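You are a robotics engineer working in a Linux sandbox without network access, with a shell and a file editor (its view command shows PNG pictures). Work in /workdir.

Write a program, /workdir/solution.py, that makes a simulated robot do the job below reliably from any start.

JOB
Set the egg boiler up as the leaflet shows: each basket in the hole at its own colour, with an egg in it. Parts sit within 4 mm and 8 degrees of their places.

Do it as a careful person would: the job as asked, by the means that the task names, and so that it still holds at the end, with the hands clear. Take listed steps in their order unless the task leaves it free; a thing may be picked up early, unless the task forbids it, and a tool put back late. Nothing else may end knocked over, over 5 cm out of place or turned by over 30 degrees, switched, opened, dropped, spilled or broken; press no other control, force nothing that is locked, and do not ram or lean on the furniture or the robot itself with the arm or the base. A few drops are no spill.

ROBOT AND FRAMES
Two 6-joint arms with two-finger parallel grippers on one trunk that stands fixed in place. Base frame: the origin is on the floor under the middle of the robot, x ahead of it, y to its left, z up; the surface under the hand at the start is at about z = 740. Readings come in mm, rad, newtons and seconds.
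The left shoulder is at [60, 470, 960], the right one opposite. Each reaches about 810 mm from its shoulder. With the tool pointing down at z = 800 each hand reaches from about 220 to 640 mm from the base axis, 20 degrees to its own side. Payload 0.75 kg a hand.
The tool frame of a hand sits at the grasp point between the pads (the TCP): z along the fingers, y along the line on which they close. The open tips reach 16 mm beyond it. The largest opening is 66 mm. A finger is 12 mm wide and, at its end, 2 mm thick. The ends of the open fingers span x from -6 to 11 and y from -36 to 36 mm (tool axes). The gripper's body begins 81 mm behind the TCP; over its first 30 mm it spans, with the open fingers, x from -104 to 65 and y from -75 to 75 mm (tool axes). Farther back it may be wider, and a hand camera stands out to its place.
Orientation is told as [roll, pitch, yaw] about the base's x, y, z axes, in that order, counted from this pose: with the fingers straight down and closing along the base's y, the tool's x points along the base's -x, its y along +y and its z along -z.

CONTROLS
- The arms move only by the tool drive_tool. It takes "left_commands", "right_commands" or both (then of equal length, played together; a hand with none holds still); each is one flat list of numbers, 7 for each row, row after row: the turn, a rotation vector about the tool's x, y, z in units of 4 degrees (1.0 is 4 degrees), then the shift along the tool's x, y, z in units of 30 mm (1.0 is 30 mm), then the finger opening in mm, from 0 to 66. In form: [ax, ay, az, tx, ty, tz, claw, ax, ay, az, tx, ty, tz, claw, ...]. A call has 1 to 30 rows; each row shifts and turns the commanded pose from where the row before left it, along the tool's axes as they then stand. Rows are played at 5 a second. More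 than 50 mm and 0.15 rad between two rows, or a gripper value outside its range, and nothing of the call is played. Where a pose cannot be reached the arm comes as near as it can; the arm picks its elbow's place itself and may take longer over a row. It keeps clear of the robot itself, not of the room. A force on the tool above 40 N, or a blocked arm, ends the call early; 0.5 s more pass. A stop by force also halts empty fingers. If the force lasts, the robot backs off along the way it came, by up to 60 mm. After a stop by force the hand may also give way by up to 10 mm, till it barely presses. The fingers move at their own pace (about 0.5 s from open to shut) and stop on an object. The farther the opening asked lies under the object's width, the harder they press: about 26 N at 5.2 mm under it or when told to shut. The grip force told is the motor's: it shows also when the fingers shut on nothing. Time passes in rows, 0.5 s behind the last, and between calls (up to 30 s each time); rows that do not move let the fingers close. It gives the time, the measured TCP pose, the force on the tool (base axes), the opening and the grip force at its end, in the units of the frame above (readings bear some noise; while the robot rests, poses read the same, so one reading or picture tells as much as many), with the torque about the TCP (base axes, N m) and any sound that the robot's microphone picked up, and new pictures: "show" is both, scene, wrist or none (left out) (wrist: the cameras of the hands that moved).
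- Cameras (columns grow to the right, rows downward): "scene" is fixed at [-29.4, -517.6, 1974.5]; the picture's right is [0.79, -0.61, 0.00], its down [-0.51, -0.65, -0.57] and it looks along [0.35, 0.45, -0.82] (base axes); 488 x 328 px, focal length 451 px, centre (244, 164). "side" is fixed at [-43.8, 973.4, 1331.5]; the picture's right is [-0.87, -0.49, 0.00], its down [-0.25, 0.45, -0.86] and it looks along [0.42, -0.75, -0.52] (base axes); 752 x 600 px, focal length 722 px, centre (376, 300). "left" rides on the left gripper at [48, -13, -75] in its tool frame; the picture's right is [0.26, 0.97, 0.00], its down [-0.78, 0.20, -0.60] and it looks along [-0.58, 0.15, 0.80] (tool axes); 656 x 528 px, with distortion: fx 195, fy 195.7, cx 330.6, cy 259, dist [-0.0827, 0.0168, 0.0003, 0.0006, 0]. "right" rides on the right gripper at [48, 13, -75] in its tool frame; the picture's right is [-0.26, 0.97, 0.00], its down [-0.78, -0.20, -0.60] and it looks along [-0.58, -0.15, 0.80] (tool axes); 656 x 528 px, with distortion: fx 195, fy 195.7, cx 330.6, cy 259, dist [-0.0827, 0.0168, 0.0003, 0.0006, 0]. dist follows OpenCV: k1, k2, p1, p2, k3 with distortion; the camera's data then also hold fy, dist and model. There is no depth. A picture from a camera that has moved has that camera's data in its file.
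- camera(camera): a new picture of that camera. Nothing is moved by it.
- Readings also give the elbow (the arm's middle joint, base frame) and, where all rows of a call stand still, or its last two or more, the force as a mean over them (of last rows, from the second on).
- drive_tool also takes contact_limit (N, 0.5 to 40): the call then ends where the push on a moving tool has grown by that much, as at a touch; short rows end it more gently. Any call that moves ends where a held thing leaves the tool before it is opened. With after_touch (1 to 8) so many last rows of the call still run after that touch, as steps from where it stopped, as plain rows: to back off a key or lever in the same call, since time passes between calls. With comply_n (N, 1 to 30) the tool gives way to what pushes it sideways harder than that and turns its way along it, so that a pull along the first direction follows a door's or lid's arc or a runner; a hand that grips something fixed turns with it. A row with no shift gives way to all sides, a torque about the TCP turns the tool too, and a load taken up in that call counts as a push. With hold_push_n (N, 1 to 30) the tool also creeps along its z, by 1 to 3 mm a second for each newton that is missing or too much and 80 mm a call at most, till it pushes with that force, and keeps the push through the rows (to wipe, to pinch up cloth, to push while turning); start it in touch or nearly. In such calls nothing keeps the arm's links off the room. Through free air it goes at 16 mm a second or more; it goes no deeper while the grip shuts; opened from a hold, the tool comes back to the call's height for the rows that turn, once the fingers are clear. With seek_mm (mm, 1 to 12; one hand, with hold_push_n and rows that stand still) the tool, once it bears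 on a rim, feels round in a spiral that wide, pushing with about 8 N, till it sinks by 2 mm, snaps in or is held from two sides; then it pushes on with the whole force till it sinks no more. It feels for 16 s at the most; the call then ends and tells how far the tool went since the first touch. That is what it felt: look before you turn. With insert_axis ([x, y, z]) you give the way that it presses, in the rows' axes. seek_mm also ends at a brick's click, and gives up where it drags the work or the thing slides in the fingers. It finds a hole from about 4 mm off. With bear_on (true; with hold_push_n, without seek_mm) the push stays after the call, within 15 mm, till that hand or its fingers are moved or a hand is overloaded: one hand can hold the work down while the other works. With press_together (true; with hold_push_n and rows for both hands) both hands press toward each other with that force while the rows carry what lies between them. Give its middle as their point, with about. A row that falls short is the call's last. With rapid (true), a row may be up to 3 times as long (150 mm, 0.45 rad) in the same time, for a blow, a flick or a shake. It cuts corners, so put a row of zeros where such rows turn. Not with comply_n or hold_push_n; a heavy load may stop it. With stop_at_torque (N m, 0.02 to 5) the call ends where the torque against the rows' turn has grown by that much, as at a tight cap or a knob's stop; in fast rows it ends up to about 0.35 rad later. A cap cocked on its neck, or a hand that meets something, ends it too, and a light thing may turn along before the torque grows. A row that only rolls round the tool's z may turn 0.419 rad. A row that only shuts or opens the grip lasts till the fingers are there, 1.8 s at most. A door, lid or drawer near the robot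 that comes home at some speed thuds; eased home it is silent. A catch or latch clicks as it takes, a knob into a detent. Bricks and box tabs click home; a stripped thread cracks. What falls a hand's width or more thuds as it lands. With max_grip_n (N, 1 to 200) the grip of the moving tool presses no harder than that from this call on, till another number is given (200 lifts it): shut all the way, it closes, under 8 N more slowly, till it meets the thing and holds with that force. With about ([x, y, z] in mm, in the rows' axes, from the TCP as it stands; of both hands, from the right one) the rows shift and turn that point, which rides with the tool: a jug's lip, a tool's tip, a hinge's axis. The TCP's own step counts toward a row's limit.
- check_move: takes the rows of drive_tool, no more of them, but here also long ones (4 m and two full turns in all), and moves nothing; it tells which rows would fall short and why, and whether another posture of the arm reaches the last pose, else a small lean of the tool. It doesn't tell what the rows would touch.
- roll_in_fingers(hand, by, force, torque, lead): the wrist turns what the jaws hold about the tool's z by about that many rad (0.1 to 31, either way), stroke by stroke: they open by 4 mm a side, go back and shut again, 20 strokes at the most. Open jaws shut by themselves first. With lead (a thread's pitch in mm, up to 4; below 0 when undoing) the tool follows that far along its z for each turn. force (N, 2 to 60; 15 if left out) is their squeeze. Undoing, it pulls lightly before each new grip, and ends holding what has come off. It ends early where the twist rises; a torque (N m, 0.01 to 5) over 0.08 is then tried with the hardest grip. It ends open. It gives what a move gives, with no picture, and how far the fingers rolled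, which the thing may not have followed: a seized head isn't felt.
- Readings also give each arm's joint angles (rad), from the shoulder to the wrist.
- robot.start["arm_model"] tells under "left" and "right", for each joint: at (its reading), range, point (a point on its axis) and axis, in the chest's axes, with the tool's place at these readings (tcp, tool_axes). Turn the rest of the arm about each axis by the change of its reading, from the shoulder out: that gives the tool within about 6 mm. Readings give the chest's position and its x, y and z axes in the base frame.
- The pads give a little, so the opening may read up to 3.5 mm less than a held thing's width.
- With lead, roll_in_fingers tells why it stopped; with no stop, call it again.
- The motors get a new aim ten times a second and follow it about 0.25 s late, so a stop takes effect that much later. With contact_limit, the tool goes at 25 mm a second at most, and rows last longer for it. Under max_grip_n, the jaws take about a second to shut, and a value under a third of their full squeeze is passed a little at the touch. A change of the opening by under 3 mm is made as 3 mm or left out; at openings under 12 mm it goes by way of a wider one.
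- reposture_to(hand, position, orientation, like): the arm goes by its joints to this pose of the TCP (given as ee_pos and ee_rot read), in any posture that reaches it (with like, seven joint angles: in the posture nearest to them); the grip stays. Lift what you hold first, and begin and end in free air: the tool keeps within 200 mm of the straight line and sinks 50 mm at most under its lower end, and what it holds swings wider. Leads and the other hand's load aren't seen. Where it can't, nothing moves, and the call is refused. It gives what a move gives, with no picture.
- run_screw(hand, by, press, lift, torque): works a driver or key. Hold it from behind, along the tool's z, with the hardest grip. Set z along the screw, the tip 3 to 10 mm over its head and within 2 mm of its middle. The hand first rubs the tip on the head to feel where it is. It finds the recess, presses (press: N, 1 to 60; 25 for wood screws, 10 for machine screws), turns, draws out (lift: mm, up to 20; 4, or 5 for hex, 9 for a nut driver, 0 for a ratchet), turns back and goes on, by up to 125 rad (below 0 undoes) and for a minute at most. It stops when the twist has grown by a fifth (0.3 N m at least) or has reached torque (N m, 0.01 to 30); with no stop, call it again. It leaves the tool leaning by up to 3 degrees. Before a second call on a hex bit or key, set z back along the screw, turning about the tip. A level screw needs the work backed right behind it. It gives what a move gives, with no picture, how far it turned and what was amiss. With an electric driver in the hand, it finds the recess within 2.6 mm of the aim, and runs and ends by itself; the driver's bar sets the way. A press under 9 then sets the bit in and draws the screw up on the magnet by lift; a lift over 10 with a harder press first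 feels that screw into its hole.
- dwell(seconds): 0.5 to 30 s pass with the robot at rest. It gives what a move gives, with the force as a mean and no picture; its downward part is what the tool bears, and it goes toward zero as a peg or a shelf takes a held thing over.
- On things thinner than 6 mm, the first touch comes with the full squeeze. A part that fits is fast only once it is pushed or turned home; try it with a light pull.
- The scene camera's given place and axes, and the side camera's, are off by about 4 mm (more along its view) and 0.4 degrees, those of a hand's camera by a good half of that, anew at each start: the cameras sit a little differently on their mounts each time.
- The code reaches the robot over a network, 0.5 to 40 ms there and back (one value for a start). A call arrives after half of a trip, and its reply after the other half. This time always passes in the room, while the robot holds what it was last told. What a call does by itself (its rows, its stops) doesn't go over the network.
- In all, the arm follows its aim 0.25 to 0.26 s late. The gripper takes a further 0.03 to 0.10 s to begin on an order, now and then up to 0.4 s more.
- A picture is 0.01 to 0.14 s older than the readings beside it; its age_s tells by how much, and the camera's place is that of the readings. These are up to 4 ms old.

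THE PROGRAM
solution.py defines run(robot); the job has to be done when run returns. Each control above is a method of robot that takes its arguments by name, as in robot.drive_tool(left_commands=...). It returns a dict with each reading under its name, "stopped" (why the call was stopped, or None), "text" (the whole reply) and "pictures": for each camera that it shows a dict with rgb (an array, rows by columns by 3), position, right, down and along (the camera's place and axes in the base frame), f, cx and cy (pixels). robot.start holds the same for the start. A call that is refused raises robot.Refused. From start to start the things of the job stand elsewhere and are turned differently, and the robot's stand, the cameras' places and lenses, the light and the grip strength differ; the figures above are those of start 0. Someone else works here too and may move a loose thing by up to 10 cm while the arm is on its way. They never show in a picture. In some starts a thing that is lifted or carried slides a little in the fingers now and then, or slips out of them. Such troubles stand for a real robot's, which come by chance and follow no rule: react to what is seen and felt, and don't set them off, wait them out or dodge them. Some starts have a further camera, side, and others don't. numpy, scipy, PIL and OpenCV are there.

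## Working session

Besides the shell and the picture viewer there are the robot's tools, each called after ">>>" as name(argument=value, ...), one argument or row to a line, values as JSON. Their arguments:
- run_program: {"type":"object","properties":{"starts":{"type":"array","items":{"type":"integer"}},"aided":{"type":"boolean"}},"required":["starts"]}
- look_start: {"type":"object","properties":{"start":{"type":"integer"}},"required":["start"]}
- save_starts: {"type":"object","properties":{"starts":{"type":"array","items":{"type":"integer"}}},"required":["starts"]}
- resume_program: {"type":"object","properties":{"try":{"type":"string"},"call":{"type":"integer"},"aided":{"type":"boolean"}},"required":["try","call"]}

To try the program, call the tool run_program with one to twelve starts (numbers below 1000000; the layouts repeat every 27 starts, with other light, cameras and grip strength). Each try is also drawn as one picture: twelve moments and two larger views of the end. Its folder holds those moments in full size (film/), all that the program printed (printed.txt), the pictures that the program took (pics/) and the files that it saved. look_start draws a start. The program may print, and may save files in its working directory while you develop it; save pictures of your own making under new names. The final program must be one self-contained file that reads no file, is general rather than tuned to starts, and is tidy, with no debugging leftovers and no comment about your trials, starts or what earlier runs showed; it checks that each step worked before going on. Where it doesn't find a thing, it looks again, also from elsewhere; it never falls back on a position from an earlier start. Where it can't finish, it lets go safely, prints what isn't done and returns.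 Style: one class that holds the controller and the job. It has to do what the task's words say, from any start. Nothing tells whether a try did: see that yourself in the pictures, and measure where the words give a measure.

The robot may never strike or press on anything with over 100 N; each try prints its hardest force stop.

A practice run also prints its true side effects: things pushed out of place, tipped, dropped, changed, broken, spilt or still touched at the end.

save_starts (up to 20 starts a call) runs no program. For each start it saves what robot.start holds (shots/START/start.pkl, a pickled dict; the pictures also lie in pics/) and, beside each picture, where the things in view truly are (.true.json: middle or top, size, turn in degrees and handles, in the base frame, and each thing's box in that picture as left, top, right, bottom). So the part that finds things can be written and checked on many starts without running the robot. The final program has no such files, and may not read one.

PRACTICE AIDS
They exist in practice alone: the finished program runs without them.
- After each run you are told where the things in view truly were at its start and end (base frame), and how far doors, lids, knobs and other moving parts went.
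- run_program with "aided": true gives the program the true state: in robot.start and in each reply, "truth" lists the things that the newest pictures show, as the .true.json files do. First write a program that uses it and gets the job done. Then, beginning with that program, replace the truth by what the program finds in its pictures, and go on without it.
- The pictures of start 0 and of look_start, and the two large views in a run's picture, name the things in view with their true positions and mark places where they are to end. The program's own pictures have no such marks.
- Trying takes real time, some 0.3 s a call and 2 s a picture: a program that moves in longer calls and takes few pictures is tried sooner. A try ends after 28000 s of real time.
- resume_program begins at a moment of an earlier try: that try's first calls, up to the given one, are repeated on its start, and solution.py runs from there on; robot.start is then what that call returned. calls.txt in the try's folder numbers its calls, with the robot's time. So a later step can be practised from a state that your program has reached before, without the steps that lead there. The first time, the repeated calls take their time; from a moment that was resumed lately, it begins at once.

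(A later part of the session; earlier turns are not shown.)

```bash
cd /workdir && cat src/55_find.py src/60_motion.py
```

```text
    # -------------------------------------------------------------- finding

    def orient(self, view):
        """Finds roughly how far a wrist is off its readings, from the things already known."""
        hand, items = view.name, self.scenery(view)
        edges = outline(view, items, range(len(self.known())))
        _, axes, points = arm_chain(hand, self.joints(hand))
        errors = lattice(*[range(-9, 10)] * 3) * DEG
        moves = pose(Rotation.from_rotvec(-errors @ axes[3:]).as_matrix(), points[3]) @ pose(p=-points[3])
        if edges.weights.sum() > 150:
            self.arms[hand].error[3:6] += errors[(contrast(view, edges, moves, 7) - 300 * (errors ** 2).sum(1)).argmax()]
            self.cameras[hand].oriented = True

    def sites(self, thing, views, reach):
        """Points on the table, or on what stands there, over which the views leave room for a thing."""
        mesh, height, _ = SEARCH[thing.kind]
        sites = lattice(np.arange(210 + thing.shape.half.min(), 900, mesh), range(-530, 790, mesh), TABLE)
        if reach:
            sites = sites[np.linalg.norm((sites - thing.pose[:3, 3])[:, :2], axis=1) < reach]
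        for other in self.known():
            nested = thing.kind in CONTENTS.get(other.kind, ()) or other.kind in CONTENTS.get(thing.kind, ())
            nested = nested and (thing.pose is not None or "flat" in (thing.kind, other.kind))
            if not (other is thing or other.holder or nested):
                local = apply(inverse(other.pose), sites + 15 * UP)
                sites = sites[distance_to(other.shape.solids[0], local) > 0.5 * thing.shape.half.min()]
        sites[:, 2] = self.floor_under(thing, sites)
        if reach:
            sites = np.vstack([sites, sites[sites[:, 2] > TABLE] + 14 * UP])
        likely, empty = np.zeros((2, len(sites)))
        for view in views:
            colour = view.maps[thing.shape.edges[0].colour] if thing.kind in ("basket", "egg") else 1 - view.maps["table"]
            pixels, inside = project(view.lens, view.camera, sites + height * UP)
            likely += inside & (sample(cv2.blur(colour, (5, 5)), pixels) > 0.3)
            empty += inside & (sample(cv2.blur(view.maps["table"], (5, 5)), pixels) > 0.85)
        return sites[(likely > 0) & (empty < 0.4 * likely)]

    def guesses(self, thing, views, reach, count=6):
        """The few distinct poses at rest that best suit the colours in the views."""
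        mesh, _, rests = SEARCH[thing.kind]
        sites = self.sites(thing, views, reach)

        def best_move(T, moves, margin):
            scores = sum(contrast(view, outline(view, [(thing, thing.shape, T)], [0], False), moves, margin) for view in views)
            return scores.max(), moves[scores.argmax()] @ T

        ranked, chosen = [], []
        _, tiles = np.unique(sites[:, :2] // (14 * mesh), axis=0, return_inverse=True)
        for tile in set(tiles.ravel()):
            here = sites[tiles.ravel() == tile]
            ranked += [best_move(shifted(rest, here.mean(0)), pose(p=here - here.mean(0)), 0.65 * mesh) for rest in rests]
        for score, T in sorted(ranked, key=lambda entry: -entry[0]):
            if score > 1 and len(chosen) < count and all(np.abs(difference(T, other) / ([25] * 3 + [0.35] * 3)).max() > 1 for other in chosen):
                chosen.append(T)
        x, y, yaw = lattice(*[np.linspace(-0.6, 0.6, 7)] * 3).T
        return [best_move(T, standing(T[0, 3] + mesh * x, T[1, 3] + mesh * y, 10 * DEG * yaw, T[2, 3]) @ pose(p=-T[:3, 3]),
                          2 + 0.12 * mesh)[1] for T in chosen]

    def find(self, thing, views, reach=None):
        """Searches the views for a thing, within reach of its last place or anywhere. Tells whether it was found."""
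        fits = []
        for view in views:
            self.situate(view)
        for T in self.guesses(thing, views, reach):
            upright = tilt_of(T) < DEG
            prior = AT_REST + doubt(0, 3 * (thing.kind == "egg"), 0, 0) if upright and T[2, 3] < TABLE + 5 else ADRIFT
            fit = self.fit(thing, T, prior, views)
            self.note("guess", thing.name, fit.pose[:3, 3], yaw_of(fit.pose) / DEG, tilt_of(fit.pose) / DEG, fit.shown, fit.match)
            if fit.match > GOOD_MATCH and fit.shown > {"egg": 3.5, "basket": 8}.get(thing.kind, 35):
                fits.append(((fit.match - POOR_MATCH + 0.06 * upright) * np.sqrt(fit.shown), fit))
        if fits:
            best = max(fits, key=lambda entry: entry[0])[1]
            self.relocate(thing, best.pose, best.prior + doubt(20 / len(views) ** 2, 0, 0, 0))
            thing.vague = thing.kind == "egg" and (len(views) == 1 or tilt_of(best.pose) > 5 * DEG)
            self.note("found", thing.name, best.pose[:3, 3], yaw_of(best.pose) / DEG, tilt_of(best.pose) / DEG, best.shown, best.match)
        return bool(fits)

    def recheck(self, thing, view):
        """Looks more widely for a thing that does not show as expected. Tells whether the belief changed."""
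        for prior in (self.slack(thing, 4), self.slack(thing, 10)) if thing.holder else (AT_REST, ADRIFT):
            fit = self.fit(thing, thing.pose, prior, [view])
            if fit.match > max(GOOD_MATCH, thing.match + 0.08) and fit.shown > 0.6 * thing.shown:
                self.note("refit", thing.name, thing.match, fit.match, difference(fit.pose, thing.pose) / [1, 1, 1, DEG, DEG, DEG])
                self.relocate(thing, fit.pose, prior)
                thing.vague = thing.kind == "egg"
                return True
        if thing.holder or thing.match > POOR_MATCH:
            return False
        if self.find(thing, [view], 140):
            return True
        thing.lost = thing.match < NO_MATCH and thing.shown > 14
        self.note("poor", thing.name, thing.shown, thing.match)
        return False

    def absorb(self, name, picture, sought=()):
        """Brings the belief up to date with a fresh picture, and searches it for those of the sought that are lost."""
        for arm in self.arms.values():
            self.loosen(arm, np.diag(0.015 * ARM_DOUBT) ** 2)
        for thing in self.known():
            near = any(np.linalg.norm((self.tool(hand) - thing.pose)[:3, 3]) < 180 for hand in HANDS)
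            jostle = doubt(0.5, 0.05, 0.05, 30 / thing.shape.half.max()) * (1 if near else 0.04)
            self.loosen(thing, self.slack(thing, 0.4) if thing.holder else jostle)
        view = self.develop(name, picture)
        if self.known() and not self.cameras[name].oriented:
            self.orient(view)
        self.track(view)
        for thing in self.things.values():
            if thing.lost:
                changed = thing.name in sought and self.find(thing, [view])
            else:
                changed = thing.shown > 8 and thing.match < (0.7 if thing.holder else GOOD_MATCH) and self.recheck(thing, view)
            if changed:
                self.track(view, ROUNDS[-1:])
        self.note_view(view)
        return view

    def look(self, name, sought=()):
        return self.absorb(name, self.robot.camera(camera=name)["pictures"][name], sought)

    def peek(self, point, distance, earlier=(), sought=()):
        """Looks at a point with the nearest free hand, from another side than the earlier views. Gives all the views."""
        hand = min((hand for hand in HANDS if not self.arms[hand].load), key=lambda hand: np.linalg.norm(point - SHOULDER[hand]))
        station = self.station(None, shifted(spins(16), point))
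        aims = [aim for share in (1, 1.5, 2) for aim in holds((0, 0, 0), 52, 3 * share, (0,), range(-60, 61, 15), depth=-share * distance)]
        tools = station.poses[:, None] @ np.array([aim.pose for aim in aims])
        postures = self.posture(hand, tools)
        cost = self.costs(hand, None, station, aims) + 0.15 * np.abs(postures[..., 5])
        sights = unit(spot(tools, self.cameras[hand].pose[:3, 3]) - point)
        for view in earlier:
            cost += 2 * np.exp(6 * (sights @ unit(view.camera[:3, 3] - point) - 1))
        if not np.isfinite(cost.min()):
            return list(earlier)
        self.arms[hand].opening = 66.0
        self.travel(hand, postures.reshape(-1, 6)[cost.argmin()])
        return [*earlier, self.look(hand, sought)]

    def survey(self, points):
        """Looks over the table at these points and searches the views together for what is lost."""
        for hand in HANDS:
            self.park(hand)
        unseen = [name for name in LANDMARKS if self.things[name].pose is None]
        views = [self.look(name, unseen) for name in self.cameras if name not in HANDS]
        for point in points:
            views += self.peek(point, 270, sought=unseen)
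        self.compare(views)

    def compare(self, views):
        for view in views:
            self.situate(view)
        for thing in self.known():
            if not thing.holder and thing.name in LANDMARKS:
                fit = self.fit(thing, thing.pose, AT_REST, views)
                thing.lost = fit.shown > 14 and fit.match < GOOD_MATCH
        found = [thing for thing in self.things.values()
                 if thing.lost and (thing.pose is not None and self.find(thing, views, 200) or self.find(thing, views))]
        for view in views:
            self.track(view, ROUNDS[1:])
        for thing in found:
            self.level(thing)

    def seek(self, thing):
        """Looks for a lost thing, first around its last place and then all over the table."""
        nearby = [] if thing.pose is None else [ring(70, TABLE, *thing.pose[:2, 3], n=3)]
        for points in nearby + LOOKOUTS[1:] + LOOKOUTS[:1]:
            if thing.lost:
                self.survey(points)

    def inspect(self, egg):
        """Finds out from close by how an egg lies and which end is its point."""
        views, middle = [], spot(egg.pose, EGG_LENGTH / 2 * UP)
        for _ in range(3):
            views = self.peek(middle, 70, views)
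        egg.lost = True
        if views and self.find(egg, views, 50):
            self.discern(egg, views)

    def discern(self, egg, views):
        centre = pose(p=EGG_LENGTH / 2 * UP)
        fits = []
        for tilt in range(0, 360, 45):
            T = egg.pose @ centre @ pose(turn(1, tilt * DEG)) @ inverse(centre)
            for _ in range(2):
                fits.append(self.fit(egg, T, doubt(8, 8, 20, 20), views))
                T = fits[-1].pose
        best = max(fits, key=lambda fit: fit.closeness)
        self.note("inspect", egg.name, [(int(tilt_of(f.pose) / DEG), int(100 * f.closeness)) for f in fits[1::2]])
        self.believe(egg, best.pose, ADRIFT)
        for view in views:
            self.track(view, ROUNDS[-1:])
        self.level(egg)
        egg.vague = False

    # -------------------------------------------------------------- moving

    def command_for(self, hand, q):
        """The pose to command so that the arm, for all its sag and friction, comes to the posture q."""
        arm = self.arms[hand]
        T, axes, points = arm_chain(hand, q)
        masses = [(0.8, 0.3 * points[1] + 0.7 * points[2], 2), (0.73, 0.38 * points[2] + 0.62 * points[3], 3),
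                  (0.8, spot(T, (-8, 0, -110)), 6)]
        if arm.load:
            masses.append((WEIGHT[arm.load.kind], spot(T @ arm.load.pose, 25 * UP), 6))
        torque = np.zeros(6)
        for mass, centre, n in masses:
            torque[:n] += (np.cross(centre - points[:n], -9.81e-3 * mass * UP) * axes[:n]).sum(1)
        return forward(hand, q - SAG * torque + FRICTION * arm.drag)

    def anchor(self, hand):
        """Makes the arm's commanded pose known by commanding a pose outright."""
        arm = self.arms[hand]
        arm.goal, arm.trim, arm.drag = self.joints(hand), np.zeros(6), np.zeros(6)
        arm.aim = self.command_for(hand, arm.goal)
        try:
            self.reading = self.robot.reposture_to(
                hand=hand, position=arm.aim[:3, 3].tolist(), like=np.insert(arm.goal * JOINT_SIGN[hand], 2, 0).tolist(),
                orientation=Rotation.from_matrix(arm.aim[:3, :3] @ DOWN).as_euler("xyz").tolist())
            arm.anchored = not self.reading["stopped"]
        except self.robot.Refused:
            arm.anchored = False

    def rebase(self, hand):
        """Lets the next move count from where the arm has really got to."""
        arm = self.arms[hand]
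        arm.goal = self.joints(hand)
        arm.trim = difference(arm.aim, self.command_for(hand, arm.goal))

    def play(self, hand, aims, **options):
        """Commands these poses, one a row."""
        arm, rows = self.arms[hand], []
        for aim in aims:
            step = difference(aim, arm.aim)
            count = int(max(np.linalg.norm(step[:3]) / 48, np.linalg.norm(step[3:]) / 0.145)) + 1
            for _ in range(count):
                shift, twist = step.reshape(2, 3) @ arm.aim[:3, :3] / count
                rows.append([*twist / (4 * DEG), *shift / 30, arm.opening])
                arm.aim = nudged(arm.aim, step / count)
        for first in range(0, len(rows), 30):
            commands = {hand + "_commands": np.ravel(rows[first:first + 30]).tolist()}
            self.reading = self.robot.drive_tool(**commands, **options)
            if self.reading["stopped"] or "out of reach" in self.reading["text"]:
                self.note("STOP", self.reading["text"][:300])
                arm.anchored = False
            if self.reading["stopped"]:
                arm.aim, arm.drag = self.read_tool(hand), np.zeros(6)
                self.rebase(hand)
                raise RuntimeError(self.reading["stopped"])

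    def follow(self, hand, postures, **options):
        """Leads the arm through postures, one a row."""
        arm, aims = self.arms[hand], []
        for k, q in enumerate(postures):
            heading = postures[min(k + 1, len(postures) - 1)] - arm.goal
            arm.drag = np.where(np.abs(heading) > 0.0016, np.sign(heading), arm.drag)
            arm.trim = arm.trim * np.exp(-np.abs(q - arm.goal).max() / 0.5)
            arm.goal = q
            aims.append(nudged(self.command_for(hand, q), arm.trim))
        self.play(hand, aims, **options)

    def glide(self, hand, tools, stride=10):
        """Leads the tool from where it is through poses that lie close together."""
        self.rebase(hand)
        postures = [self.arms[hand].goal]
        for T in tools:
            postures.append(self.near_posture(hand, T, postures[-1]))
        self.follow(hand, paced(hand, postures, stride))
        self.note_hop(hand, tools[-1])

    def inch(self, hand, T):
        """Takes the tool's tip the last bit to where the pose T has it.

        The way across is left to the wrist, so that the stiffer joints need not turn back.
        """
        here, tip = self.tool(hand), self.tip(hand)
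        lever = spot(here, tip) - spot(here, -HAND * UP)
        across = (spot(T, tip) - spot(here, tip)) * [1, 1, 0]
        swing = np.cross(lever, across - UP * (across @ lever) / lever[2]) / (lever @ lever)
        here = nudged(here, np.r_[0, 0, 0, swing])
        self.glide(hand, [shifted(here, spot(T, tip) - spot(here, tip))])

    def travel(self, hand, goal):
        """Takes an arm to a posture through free air, the other arm being parked first."""
        for other in HANDS:
            if other != hand:
                self.park(other)
        self.follow(hand, self.passage(hand, goal))
        if not self.arms[hand].anchored:
            self.anchor(hand)

    def park(self, hand):
        if np.abs(self.arms[hand].goal - PARKED).max() > 0.1:
            self.follow(hand, self.passage(hand, PARKED))

    def grip(self, hand, opening, **options):
        arm = self.arms[hand]
        arm.opening = float(np.clip(opening, 0, 66))
        self.follow(hand, [arm.goal] * 2, **options)
```

```bash
cd /workdir && cat src/70_plan.py src/80_job.py
```

```text
    # -------------------------------------------------------------- planning

    def obstacles(self, but=None):
        loose = [thing for thing in self.things.values() if thing is not but and thing.pose is not None and not thing.holder]
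        return [(PLATFORM, np.eye(4))] + [(body, thing.pose) for thing in loose for body in thing.shape.bulk]

    def bodies(self, hand):
        """The hand and what it holds."""
        load = self.arms[hand].load
        if load:
            return gripper(hand, self.width(hand)) + [(body, load.pose) for body in load.shape.bulk]
        return gripper(hand, self.arms[hand].opening)

    @staticmethod
    def station(base, poses, gap=7.0):
        """A place for a part: the poses that it may have there, in the frame of the thing base if there is one."""
        return Record(base=base, poses=poses, gap=gap, onward=np.inf)

    @staticmethod
    def poses_at(station):
        return station.base.pose @ station.poses if station.base else station.poses

    def costs(self, hand, thing, station, grasps):
        """How awkward each grasp is (columns) for each pose at a station (rows)."""
        tools = self.poses_at(station)[:, None] @ np.array([grasp.pose for grasp in grasps])
        lean = np.pi - tilt_of(tools)
        margin = joint_margin(self.posture(hand, tools))
        cost = np.where((margin > 0) & (lean < 63 * DEG),
                        lean ** 2 + np.exp(-np.abs(margin) / 0.12) + np.maximum(tools[..., 2, 0] - 0.2, 0), np.inf)
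        widths = np.array([grasp.width for grasp in grasps])
        for width in set(widths):
            for rise in (0, 20, 45):
                chosen = np.isfinite(cost) & (widths == width)
                gap = clearance(gripper(hand, width + 2 * station.gap), shifted(tools[chosen], rise * UP),
                                self.obstacles(thing), 12)
                cost[chosen] += np.where(gap > -3.5, np.exp(-gap / 3) * (2 if rise else 4), np.inf)
        return cost + [grasp.cost for grasp in grasps]

    def free_spots(self, thing, count=6):
        """Well spread places on the table where a part can be set down to be gripped anew."""
        grid = lattice(range(290, 600, 10), range(-300, 560, 10), TABLE + 10)
        room = np.min([distance_to(body, apply(inverse(T), grid)) for body, T in self.obstacles(thing)], 0)
        room -= np.linalg.norm(thing.shape.corners[:, :2], axis=1).max()
        stretch = np.max([np.linalg.norm((grid - SHOULDER[hand])[:, :2], axis=1) for hand in HANDS], 0)
        merit = np.where(room > 10, np.minimum(room, 60) - 0.2 * np.maximum(stretch, 590), -np.inf)
        spots = []
        while len(spots) < count and np.isfinite(merit.max()):
            spots.append(grid[merit.argmax()])
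            merit[np.linalg.norm(grid - spots[-1], axis=1) < 120] = -np.inf
        rests = [spins(24)]
        if thing.kind == "egg" and tilt_of(self.where(thing)) > 30 * DEG:
            rests.append((spins(24)[:, None] @ EGG_LYING @ spins(2)).reshape(-1, 4, 4))
        return [self.station(None, standing(x, y) @ poses, 5.0) for x, y, _ in spots for poses in rests]

    def route(self, thing, goal):
        """The cheapest way to the goal, by free spots if need be: first hand, first grasp, and the stations."""
        grasps = GRASPS[thing.kind]
        turns = spins(48 if thing.kind == "egg" else 1)
        source = self.station(None, self.where(thing) @ turns)
        picks = np.array([self.costs(hand, thing, source, grasps) for hand in HANDS])

        def survey(stations):
            return [[self.costs(hand, thing, station, grasps).min(0) for hand in HANDS] for station in stations]

        stations, table = [goal], np.array(survey([goal]))
        if thing.holder or not (picks.min(1) + table[0]).min() < picks.min() + table.min() + REGRIP_COST:
            spots = self.free_spots(thing)
            stations, table = stations + spots, np.array([*table, *survey(spots)])
        legs = (table[:, None] + table).min((2, 3)) + REGRIP_COST
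        onward = np.where(np.arange(len(stations)) == 0, 0, np.inf)
        for _ in range(3):
            onward = np.minimum(onward, (legs + onward).min(1))
        for station, cost in zip(stations, onward):
            station.onward = cost
        total = picks + (table + onward[:, None, None]).min(0)[:, None]
        h, i, j = np.unravel_index(total.argmin(), total.shape)
        return Record(cost=total.min(), hand=HANDS[h], grasp=turns[i] @ grasps[j].pose, width=grasps[j].width,
                      gap=source.gap, stations=stations)

    def destination(self, hand, stations):
        """The best station, and pose there, for the part as it sits in the hand."""
        thing = self.arms[hand].load
        grasp = Record(pose=inverse(thing.pose), width=self.width(hand), cost=0)
        options = [(cost + station.onward, station, T) for station in stations
                   for cost, T in zip(self.costs(hand, thing, station, [grasp])[:, 0], station.poses)]
        return min(options, key=lambda option: option[0])

    def corridor(self, hand, T):
        """Offsets from the tool pose T that lead up into free air with the most room."""
        bodies, obstacles = self.bodies(hand), self.obstacles()
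        sideways = np.vstack([np.zeros(3), ring(1.5, 0, n=8), ring(3, 0, n=8)])
        offsets = [np.zeros(3)]
        while offsets[-1][2] < 140:
            options = offsets[-1] + 12 * UP + sideways
            gaps = clearance(bodies, shifted(T, options), obstacles, 14)
            best = (np.minimum(gaps, 6) - 0.25 * np.linalg.norm(sideways, axis=1)).argmax()
            offsets.append(options[best])
            if gaps[best] >= 14 and offsets[-1][2] > 40:
                break
        return np.array(offsets)

    def passage(self, hand, goal):
        """Postures that take the arm to the goal posture clear of everything."""
        start = self.arms[hand].goal
        bodies, obstacles = self.bodies(hand), self.obstacles()
        ends = self.tool(hand, np.array([start, goal]))
        inward = unit((SHOULDER[hand] - ends[:, :3, 3]) * [1, 1, 0])
        at_ends = clearance(bodies, ends, obstacles, 25) - 1
        best = None
        for rise, pull in sorted(((rise, pull) for rise in range(0, 260, 20) for pull in (0, 70, 140)), key=sum):
            lifts = np.maximum(ends[:, 2, 3].min() + rise - ends[:, 2, 3], 0)
            vias = [self.near_posture(hand, shifted(T, lift * UP + pull * way), q)
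                    for T, lift, way, q in zip(ends, lifts, inward, (start, goal))]
            path = paced(hand, [start, *vias, goal], 32)
            tools = self.tool(hand, path)
            away = np.linalg.norm(tools[:, None, :2, 3] - ends[:, :2, 3], axis=2)
            spare = (clearance(bodies, tools, obstacles, 25) - np.minimum((at_ends + 0.2 * away).min(1), 25)).min()
            if best is None or spare > best[0]:
                best = spare, path
            if spare >= 0:
                break
        return best[1]
    # -------------------------------------------------------------- handling

    def approach(self, hand, target, watched, sink=0.0):
        """Brings the tool from above to the pose target(), which follows the watched thing from picture to picture.

        It goes up to sink deeper, and ends early where it bears on something. Tells how high above the target it is.
        """
        arm, planned = self.arms[hand], target()
        way = self.corridor(hand, planned)
        self.travel(hand, self.near_posture(hand, shifted(planned, way[-1]), self.posture(hand, planned)))

        def above(height):
            return shifted(target(), [*(np.interp(height, way[:, 2], way[:, k]) for k in (0, 1)), height])

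        def gap():
            return (spot(self.tool(hand), self.tip(hand)) - spot(target(), self.tip(hand)))[2]

        def check():
            self.look(hand)
            shift, twist = np.linalg.norm(difference(target(), planned).reshape(2, 3), axis=1)
            if (watched and watched.lost) or shift > 15 or twist > 12 * DEG:
                raise RuntimeError("the place has changed")

        if arm.load:
            self.loosen(arm.load, self.slack(arm.load, 2))
        check()
        pressed = 0.0
        for _ in range(20):
            height = gap()
            if height < 1 - sink or pressed > BEARING:
                break
            if height > CLOSE_ABOVE + 6:
                step = (height - CLOSE_ABOVE) / np.ceil((height - CLOSE_ABOVE) / 30)
                self.glide(hand, [above(height - share * step) for share in (0.1, 0.5, 1)])
            else:
                step = min(6, height + sink)
                self.inch(hand, above(height - step))
            lag = gap() - (height - step)
            pressed = pressed + lag if lag > 0.5 * step else min(lag, -arm.trim[2])
            if height > CLOSE_ABOVE + 6:
                check()
        check()
        self.note("bottom", gap(), pressed, arm.trim[:3], self.reading[hand + "_ft_force"])
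        arm.trim[2] += max(pressed, 0)
        return gap()

    def withdraw(self, hand):
        """Takes the tool up into free air."""
        here = self.tool(hand)
        way = self.corridor(hand, here)
        for offset in (way[1] / 2, way[1], way[2]):
            self.inch(hand, shifted(here, offset))
        self.glide(hand, shifted(here, way[3:]), 14)

    def seize(self, thing, route):
        """Grips a part as the route tells."""
        hand, arm = route.hand, self.arms[route.hand]
        arm.opening = min(66.0, route.width + 2 * route.gap)
        if self.approach(hand, lambda: thing.pose @ route.grasp, thing) > 5:
            raise RuntimeError("the fingers met something")
        pad = pose(p=self.tip(hand))
        off = difference(inverse(self.tool(hand)) @ thing.pose @ route.grasp @ pad, pad)
        self.grip(hand, 0, max_grip_n=SQUEEZE[thing.kind])
        self.note("width", self.width(hand), self.reading[hand + "_grasp_force"], off / [1, 1, 1, DEG, DEG, DEG])
        if not max(route.width - 5, SHUT) < self.width(hand) < route.width + 3:
            self.grip(hand, route.width + 2 * route.gap)
            thing.lost = True
            raise RuntimeError("the grip missed")
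        self.believe(thing, nudged(pad, off * [1, 0, 1, 0, 1, 0]) @ inverse(route.grasp @ pad), doubt(0.5, 0.5, 1, 1))
        thing.holder, arm.load = hand, thing
        self.look(hand)

    def detach(self, hand):
        """Believes a hand's load to be out of the hand."""
        thing = self.arms[hand].load
        self.believe(thing, self.where(thing), doubt(2, 2, 3, 3))
        thing.holder = self.arms[hand].load = None
        return thing

    def release(self, hand, gap):
        """Lets go of the load, gets clear of it and sees how it stands."""
        thing = self.detach(hand)
        self.grip(hand, max(self.width(hand) + 2 * gap + 1, 12.5))
        self.look(hand)
        self.withdraw(hand)
        self.loosen(thing, doubt(1, 1, 1, 1))
        self.look(hand)
        self.note("released", thing.name, thing.pose[:3, 3], tilt_of(thing.pose) / DEG)
        self.level(thing)
        thing.vague = thing.kind == "egg" and tilt_of(thing.pose) > 5 * DEG

    def pick(self, thing, route):
        self.seize(thing, route)
        self.withdraw(route.hand)
        self.loosen(thing, self.slack(thing, 2))
        self.look(route.hand)
        self.note("in hand", difference(thing.pose, inverse(route.grasp)) / [1, 1, 1, DEG, DEG, DEG])

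    def place(self, thing, stations):
        """Sets a held part down at the best of the stations."""
        hand = thing.holder
        cost, station, seat = self.destination(hand, stations)
        self.note("place", cost, station.base and station.base.name, seat[:3, 3])
        if not np.isfinite(cost):
            raise RuntimeError("there is nowhere to put it")

        def target():
            return (station.base.pose @ seat if station.base else seat) @ inverse(thing.pose)

        if self.approach(hand, target, station.base, sink=2.5) > 4:
            raise RuntimeError("it does not go in")
        self.release(hand, station.gap)

    def true_up(self, thing, route, goal):
        """Turns a basket in its hole to face its mark."""
        self.seize(thing, route)
        for _ in range(2):
            self.glide(route.hand, shifted(self.poses_at(goal) @ inverse(thing.pose), UP), 5)
        self.release(route.hand, goal.gap)

    def recover(self):
        """After a setback: notes a load that is gone, and takes the hands up into free air."""
        for hand, arm in self.arms.items():
            if arm.load and (self.width(hand) < SHUT or "left the tool" in str(self.reading["stopped"])):
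                thing = self.detach(hand)
                thing.pose, thing.lost = standing(*thing.pose[:2, 3], yaw_of(thing.pose)), True
        for hand in HANDS:
            if clearance(self.bodies(hand), self.tool(hand)[None], self.obstacles(), 14)[0] < 14:
                self.withdraw(hand)

    # -------------------------------------------------------------- the job

    def seat_for(self, thing, base):
        """The station at which a part belongs in the one that takes it."""
        if thing.kind == "egg":
            return self.station(base, shifted(spins(48), BASKET_FLOOR * UP), 2.5)
        if thing.kind == "basket":
            i, j = np.array(SEATS[thing.name]) * np.sign(base.pose[:3, 0] @ self.things["boiler"].pose[:3, 0])
            return self.station(base, standing(HOLE_X * i, HOLE_Y * j, [0 if j > 0 else np.pi], 0), 5.0)
        return self.station(base, shifted(spins(2), FLOORS[base.kind] * UP), 5.0)

    def misfit(self, thing, base):
        """How far a part is shifted, tilted and turned from its seat."""
        off = inverse(self.poses_at(self.seat_for(thing, base))) @ thing.pose
        return np.array([np.linalg.norm(off[0, :3, 3]), tilt_of(off[0]), min(abs(yaw_of(T)) for T in off)])

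    def seated(self, thing, base):
        return not (thing.lost or base.lost or thing.holder) and (self.misfit(thing, base) < SEATED).all()

    def steps(self):
        """What belongs in what, in the leaflet's order."""
        boiler, pan, rack, *baskets = (self.things[name] for name in ("boiler", "pan", "rack", *SEATS))
        steps = [(pan, boiler), (rack, pan)] + [(basket, rack) for basket in baskets]
        laid = {basket.name: egg for basket in baskets for egg in self.contents(basket)}
        spare = [egg for egg in self.things.values() if egg.kind == "egg" and not any(egg is other for other in laid.values())]
        spare.sort(key=lambda egg: (egg.lost, not egg.holder, self.tries[egg.name] >= TRIES,
                                    egg.lost or np.linalg.norm(egg.pose[:3, 3] - SHOULDER["left"])))
        for basket in sorted(baskets, key=lambda basket: SEATS[basket.name][0] == 0):
            steps.append((laid.get(basket.name) or spare.pop(0), basket))
        return steps

    def next_step(self):
        """The first step that is still to do and can be tried, if any."""
        unusable = []
        for thing, base in self.steps():
            if base.name in unusable or base.lost or thing.lost:
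                unusable.append(thing.name)
            elif not self.seated(thing, base):
                loaded = thing.kind != "basket" and not thing.holder and self.contents(thing)
                if self.tries[thing.name] < TRIES and not loaded:
                    return thing, base
                if thing.holder or self.misfit(thing, base)[0] > 10:
                    unusable.append(thing.name)
        return None

    def advance(self, thing, base):
        """Moves a part to its seat, or to a free spot on the way there."""
        self.tries[thing.name] += 1
        goal = self.seat_for(thing, base)
        route = self.route(thing, goal)
        self.note("route", thing.name, base.name, route.hand, route.cost, route.width, self.misfit(thing, base) / [1, DEG, DEG])
        if not thing.holder:
            if not np.isfinite(route.cost):
                raise RuntimeError("there is no way to move it")
            if thing.kind == "basket" and (self.misfit(thing, base) < (6, 6 * DEG, 30 * DEG)).all():
                return self.true_up(thing, route, goal)
            self.pick(thing, route)
        self.place(thing, route.stations)

    def review(self):
        """Looks the boiler over from several sides."""
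        views = []
        for _ in range(3):
            views = self.peek(spot(self.things["boiler"].pose, 60 * UP), 110, views)

    def work(self):
        """Does the steps as they are seen to be needed, until a last look shows none."""
        reviewed = False
        while True:
            for thing in self.things.values():
                needed = thing.pose is not None or thing.kind not in ("flat", "leaflet")
                if thing.lost and needed and self.tries[thing.name] < TRIES:
                    self.tries[thing.name] += 1
                    self.seek(thing)
                    self.tries[thing.name] += TRIES * thing.lost
            step = self.next_step()
            if step and step[0].vague and not step[0].holder:
                self.inspect(step[0])
            elif step:
                self.advance(*step)
            elif reviewed or self.things["boiler"].lost:
                return
            else:
                self.review()
            reviewed = not step

    def run(self):
        for hand in HANDS:
            self.anchor(hand)
        self.survey(LOOKOUTS[0])
        for _ in range(40):
            try:
                self.recover()
                self.work()
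                break
            except (RuntimeError, self.robot.Refused) as setback:
                self.note("SETBACK", setback)
        for hand in HANDS:
            self.park(hand)
        for thing, base in self.steps():
            if not self.seated(thing, base):
                print(f"Not done: {thing.name} is not in its place in {base.name}.")
```

```bash
cd /workdir && cat dev/debug.py dev/h.py dev/show.py dev/e1.py dev/hist.py dev/r1.py dev/fake.py build.sh dev/par.sh; ls runs
```

```text
    def note(self, *a):
        np.set_printoptions(precision=1, suppress=True, linewidth=220)
        print("[%d %.0f]" % (len(getattr(self.robot, "log", [])), self.reading["clock"]), *[("%.2f" % x if isinstance(x, float) else str(x).replace("\n", "")) for x in a], file=getattr(self.robot, "notes", None), flush=True)

    def note_hop(self, hand, T):
        tip = self.tip(hand)
        self.note("hop", hand[0], "z%.0f" % spot(T, tip)[2], "err", spot(self.tool(hand), tip) - spot(T, tip), difference(self.tool(hand), T)[3:] / DEG, "trim", self.arms[hand].trim[:3])

    def note_view(self, view):
        self.note("look", view.name, " ".join("%s:%d/%.2f" % (t.name.replace(" ", "")[:4], t.shown, t.match) for t in self.known() if t.shown > 3))
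        if hasattr(self.robot, "log") and hasattr(view, "edges"):
            e = self.robot.log[-1]
            e["edges"] = (view.edges.pixels.astype(np.float32), view.found.astype(np.float16))
            e["belief"] = {t.name: self.where(t) for t in self.known()}
            e["eye"] = view.camera
            e["tools"] = {h: self.tool(h) for h in HANDS}

    def snapshot(self):
        return dict(P=self.covariance.astype(np.float32), tries=dict(self.tries),
                    arms={h: {k: (v.name if k == "load" and v else np.copy(v) if isinstance(v, np.ndarray) else v) for k, v in vars(a).items()} for h, a in self.arms.items()},
                    cameras={n: dict(vars(c)) for n, c in self.cameras.items()},
                    things={n: {k: v for k, v in vars(t).items() if k != "shape"} for n, t in self.things.items()})


class Recorder:
    def __init__(self, robot):
        self.inner, self.start, self.Refused, self.log = robot, robot.start, robot.Refused, []
        self.first = self.pack(robot.start)
        self.notes = open("notes.txt", "w")

    def pack(self, r):
        d = dict(r)
        d["pictures"] = {c: {k: (cv2.imencode(".jpg", v, [cv2.IMWRITE_JPEG_QUALITY, 96, cv2.IMWRITE_JPEG_SAMPLING_FACTOR, cv2.IMWRITE_JPEG_SAMPLING_FACTOR_444])[1] if k == "rgb" else v) for k, v in p.items()} for c, p in r.get("pictures", {}).items()}
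        return d

    def __getattr__(self, name):
        def call(**kw):
            entry = dict(call=name, args=kw, goal={h: a.goal for h, a in self.job.arms.items()}, aim={h: a.aim for h, a in self.job.arms.items()})
            if name == "camera":
                entry["before"] = self.job.snapshot()
            self.log.append(entry)
            try:
                r = getattr(self.inner, name)(**kw)
            except self.Refused as e:
                entry["refused"] = str(e)
                self.job.note("REFUSED", e)
                raise
            entry["reply"] = self.pack(r)
            for k in r:
                if "sound" in k or "heard" in k: self.job.note("SOUND", k, r[k])
            return r
        return call


def run(robot):
    import pickle, traceback
    rec = Recorder(robot)
    rec.job = EggBoilerJob(rec)
    try:
        main(rec.job)
    except Exception:
        print(traceback.format_exc())
        rec.job.note("CRASH", traceback.format_exc())
    pickle.dump((rec.first, rec.log), open("log.pkl", "wb"))


def main(job):
    job.run()

import sys,glob,time,pickle,os,json
sys.path.insert(0,'/workdir/dev')
_src=''.join(open(f).read() for f in sorted(glob.glob('/workdir/src/*.py'))+['/workdir/dev/debug.py'])
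open('/tmp/all.py','w').write(_src)
exec(compile(_src,'/tmp/all.py','exec'))
from util import loadlog,pic,tile,save,camT,plane
np.set_printoptions(precision=2,suppress=True,linewidth=200)
exec(open('/workdir/dev/truth.py').read())
def decode(d):
    d=dict(d);d['pictures']={c:pic(d,c) for c in d['pictures']};return d
def draw(view,sc=2):
    im=cv2.resize(np.clip(view.tone**2-4,0,255).astype(np.uint8),None,fx=sc,fy=sc,interpolation=cv2.INTER_CUBIC)
    if hasattr(view,'edges'):
        for u,q in zip(view.edges.pixels,view.found): cv2.circle(im,tuple(int(x) for x in (u+.5)*sc),1 if sc>1 else 0,(0,255,255) if q>.5 else (255,0,255),-1)
    return im
def load(run): return pickle.load(open('/workdir/runs/%s/log.pkl'%run,'rb'))
def jq(r,h): return np.delete(r[h+'_joint angles'],2)*JOINT_SIGN[h]
def aims_of(e,h):
    rows=np.reshape(e['args'][h+'_commands'],(-1,7));T=forward(h,e['aim'][h]);out=[T]
    for r in rows[::-1]:
        T=T@inverse(pose(Rotation.from_rotvec(r[:3]*4*DEG).as_matrix(),r[3:6]*30));out.append(T)
    return backward(h,np.array(out[::-1]))
from h import *
# show.py run calls [scale] [crop]
first,L=load(sys.argv[1]);ims=[];sc=float(sys.argv[3]) if len(sys.argv)>3 else 1
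crop=list(map(int,sys.argv[4].split(','))) if len(sys.argv)>4 else [0,0,656,460]
for k in sys.argv[2].split(','):
    e=L[abs(int(k))-1];c=list(e['reply']['pictures'])[0];im=pic(e['reply'],c)['rgb']
    im=np.pad(im,((0,300),(0,300),(0,0)));im=cv2.resize((255*(im/255.)**.75).astype(np.uint8),None,fx=sc,fy=sc,interpolation=cv2.INTER_CUBIC)
    if 'edges' in e and int(k)>0:
        for u,q in zip(*e['edges']): cv2.circle(im,tuple(int(x) for x in (u+.5)*sc),1 if sc>1.2 else 0,(0,255,255) if q>.5 else (255,0,255),-1)
    x0,y0,x1,y1=[int(v*sc) for v in crop];im=im[y0:y1,x0:x1].copy();cv2.putText(im,k,(3,14),0,.5,(255,255,0),1);ims.append(im)
save('show',tile(ims,min(len(ims),max(1,1700//ims[0].shape[1]))))
from h import *
from d1 import NM
def cmp(belief,tr,lim=(2.5,4)):
    # align gauge by boiler
    out=[];rows=[]
    for n,T in belief.items():
        kind='basket' if n in SEATS else n.split()[0]
        c=spot(T,(0,5*(kind=='basket'),28*(kind=='egg')));xs=[x for x in tr if x['name']==NM[kind]]
        if not xs or kind=='leaflet': continue
        x=min(xs,key=lambda x:np.linalg.norm(x['centre'][:2]-c[:2]));per=180 if kind in('pan','rack','flat') else 360
        a=abs((yaw_of(T)/DEG-x['yaw']+per/2)%per-per/2) if kind!='egg' else abs(tilt_of(T)/DEG-x['tilt'])
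        rows.append((n,c[:2],np.array(x['centre'][:2]),a,x['tilt']))
    A=np.array([r[1] for r in rows])@[1,1j];B=np.array([r[2] for r in rows])@[1,1j];ok=abs(A-B)<30
    r=((B[ok]-B[ok].mean())*np.conj(A[ok]-A[ok].mean())).sum();r/=abs(r);E=abs((A-A[ok].mean())*r+B[ok].mean()-B)
    return 'gauge %.1f med %.1f '%(abs((A-B)[ok].mean()),np.median(E))+' '.join('%s(%.0f,%.0f|%d)'%(r[0],e,r[3],r[4]) for r,e in zip(rows,E) if e>lim[0] or r[3]>lim[1] or r[4]>5)
if __name__=='__main__':
  for d in sorted(glob.glob('/workdir/runs/%s_*'%sys.argv[1])):
    f,l=load(os.path.basename(d));e=[e for e in l if 'belief' in e][-1]
    print(d[-7:],len(e['belief']),cmp(e['belief'],e['reply']['truth']+f['truth']),'MISSING',[n for n in e['before']['things'] if n not in e['belief']])
from h import *
# history of true changes
first,L=load(sys.argv[1]);lo,hi=(int(sys.argv[2]),int(sys.argv[3])) if len(sys.argv)>2 else (0,9999);seen=set()
for k,r in enumerate([first]+[e.get('reply',{}) for e in L]):
    out=[]
    for t in r.get('truth',[]):
        key=(t['name'],*t['centre'],t['yaw'],t['tilt'])
        if key not in seen and t['name'] in ('egg boiler','water pan','basket rack','egg basket','brown egg','egg flat') and (t['foot_top_z'][0]<775 or len(sys.argv)>4): out.append('%s(%d,%d) z%.1f y%d t%d'%(t['name'].split()[1],*t['centre'][:2],t['foot_top_z'][0],t['yaw'],t['tilt']))
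        seen.add(key)
    if out and lo<=k<=hi: print(k,*out)
from h import *
from e1 import cmp
class Replay:
    Refused=KeyError
    def __init__(s,run):
        s.first,s.L=load(run);s.start=decode(s.first);s.k=0
    def camera(s,camera):
        while s.L[s.k]['call']!='camera':
            s.job.reading=s.L[s.k]['reply'];s.k+=1
        s.k+=1;return decode(s.L[s.k-1]['reply'])
    def next_name(s): return next(e['args']['camera'] for e in s.L[s.k:] if e['call']=='camera')
class Job(EggBoilerJob):
    def park(s,h): pass
    def peek(s,point,distance,earlier=(),sought=()): return [*earlier,s.look(s.robot.next_name(),sought)]
    def compare(s,views): s.views=views;super().compare(views)
    def note(s,*a):
        if a[0] in SHOW or a[0]+str(a[1]) in SHOW: super().note(s.robot.k,*a)
SHOW=sys.argv[3].split(',') if len(sys.argv)>3 else []
if __name__=='__main__':
  for k in sys.argv[2].split(','):
    r=Replay('%s_start%s'%(sys.argv[1],k));j=r.job=Job(r);t0=time.time();j.survey(LOOKOUTS[0])
    tr=[x for e in r.L[:r.k] if 'truth' in e['reply'] for x in e['reply']['truth']]
    lf=[x for x in tr if x['name']=='leaflet' and -400<x['centre'][1]<800];L=j.things['leaflet']
    print(k,'%.0fs'%(time.time()-t0),cmp({t.name:t.pose for t in j.known()},tr),'MISSING',[t.name for t in j.things.values() if t.lost],'leaf',lf and not L.lost and (L.pose[:2,3]-lf[0]['centre'][:2]).round(),'|',' '.join('%s%.0f'%(t.name[:2],100*j.fit(t,t.pose,AT_REST,j.views).match) for t in j.known()),flush=True)
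    if 'v' in SHOW: save('r1',tile([cv2.resize(draw(v,2),(560,440),interpolation=cv2.INTER_AREA) for v in j.views],3))
from h import *
from d1 import truth_of
class Fake:
    Refused=KeyError
    def __init__(s,k):
        s.start=pickle.load(open('/workdir/shots/%d/start.pkl'%k,'rb'))
        trs=[json.load(open(f))['things'] for f in glob.glob('/workdir/shots/%d/pics/*.true.json'%k)]
        s.start['truth']=max(trs,key=lambda t:len(true_poses(t)))
        s.r=dict(s.start);s.pics=0;s.calls=0
    def upd(s,n):
        s.r=dict(s.r);s.r['clock']+=n*.2+.5;s.calls+=1
        for h,a in s.job.arms.items():
            s.r[h+'_joint angles']=np.insert(a.goal*JOINT_SIGN[h],2,0)
            s.r[h+'_gripper_width']=a.opening if a.opening else s.w
        return s.r
    def reposture_to(s,**k): return s.upd(3)
    def drive_tool(s,**k): return s.upd(len(k.get('left_commands',k.get('right_commands')))/7)
class Job(EggBoilerJob):
    def look(s,n,sought=()): s.robot.pics+=1;return Record(camera=s.tool(n))
    def survey(s,p):
        for n,T in true_poses(s.robot.start['truth']).items(): s.believe(s.things[n],T,AT_REST)
        for x in p: s.peek(x,270);h='left' if x[1]>0 else 'right';s.note('peek',x,s.tool(h)[:3,3],s.joints(h))
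    def seize(s,t,r): s.robot.w=r.width;super().seize(t,r)
    def note(s,*a):
        if a[0] in SHOW: super().note(*a)
SHOW=sys.argv[2].split(',')+['SETBACK']
for k in map(int,sys.argv[1].split(',')):
    f=Fake(k);f.job=Job(f);t0=time.time();f.job.run();print(k,'clock',f.r['clock'],'pics',f.pics,'calls',f.calls,'cpu',time.time()-t0,len(f.job.known()),'tries',sum(f.job.tries.values()),flush=True)
#!/bin/sh
cd /workdir; cat src/*.py dev/debug.py $1 > solution.py; python3 -m py_compile solution.py
#!/bin/sh
# par.sh script run listA listB [extra]
export OMP_NUM_THREADS=1 OPENBLAS_NUM_THREADS=1; cd /workdir/dev
timeout 570 python3 $1 $2 $3 $5 > /tmp/a.txt 2>&1 & timeout 570 python3 $1 $2 $4 $5 > /tmp/b.txt 2>&1; wait; cat /tmp/a.txt /tmp/b.txt
003_start18
004_start0
005_start0
005_start21
005_start4
006_start0
006_start14
006_start21
007_start0
007_start21
008_start30
008_start31
008_start32
008_start33
008_start35
008_start36
008_start38
008_start42
008_start43
008_start45
008_start49
008_start50
009_start14
009_start21
009_start30
009_start45
```

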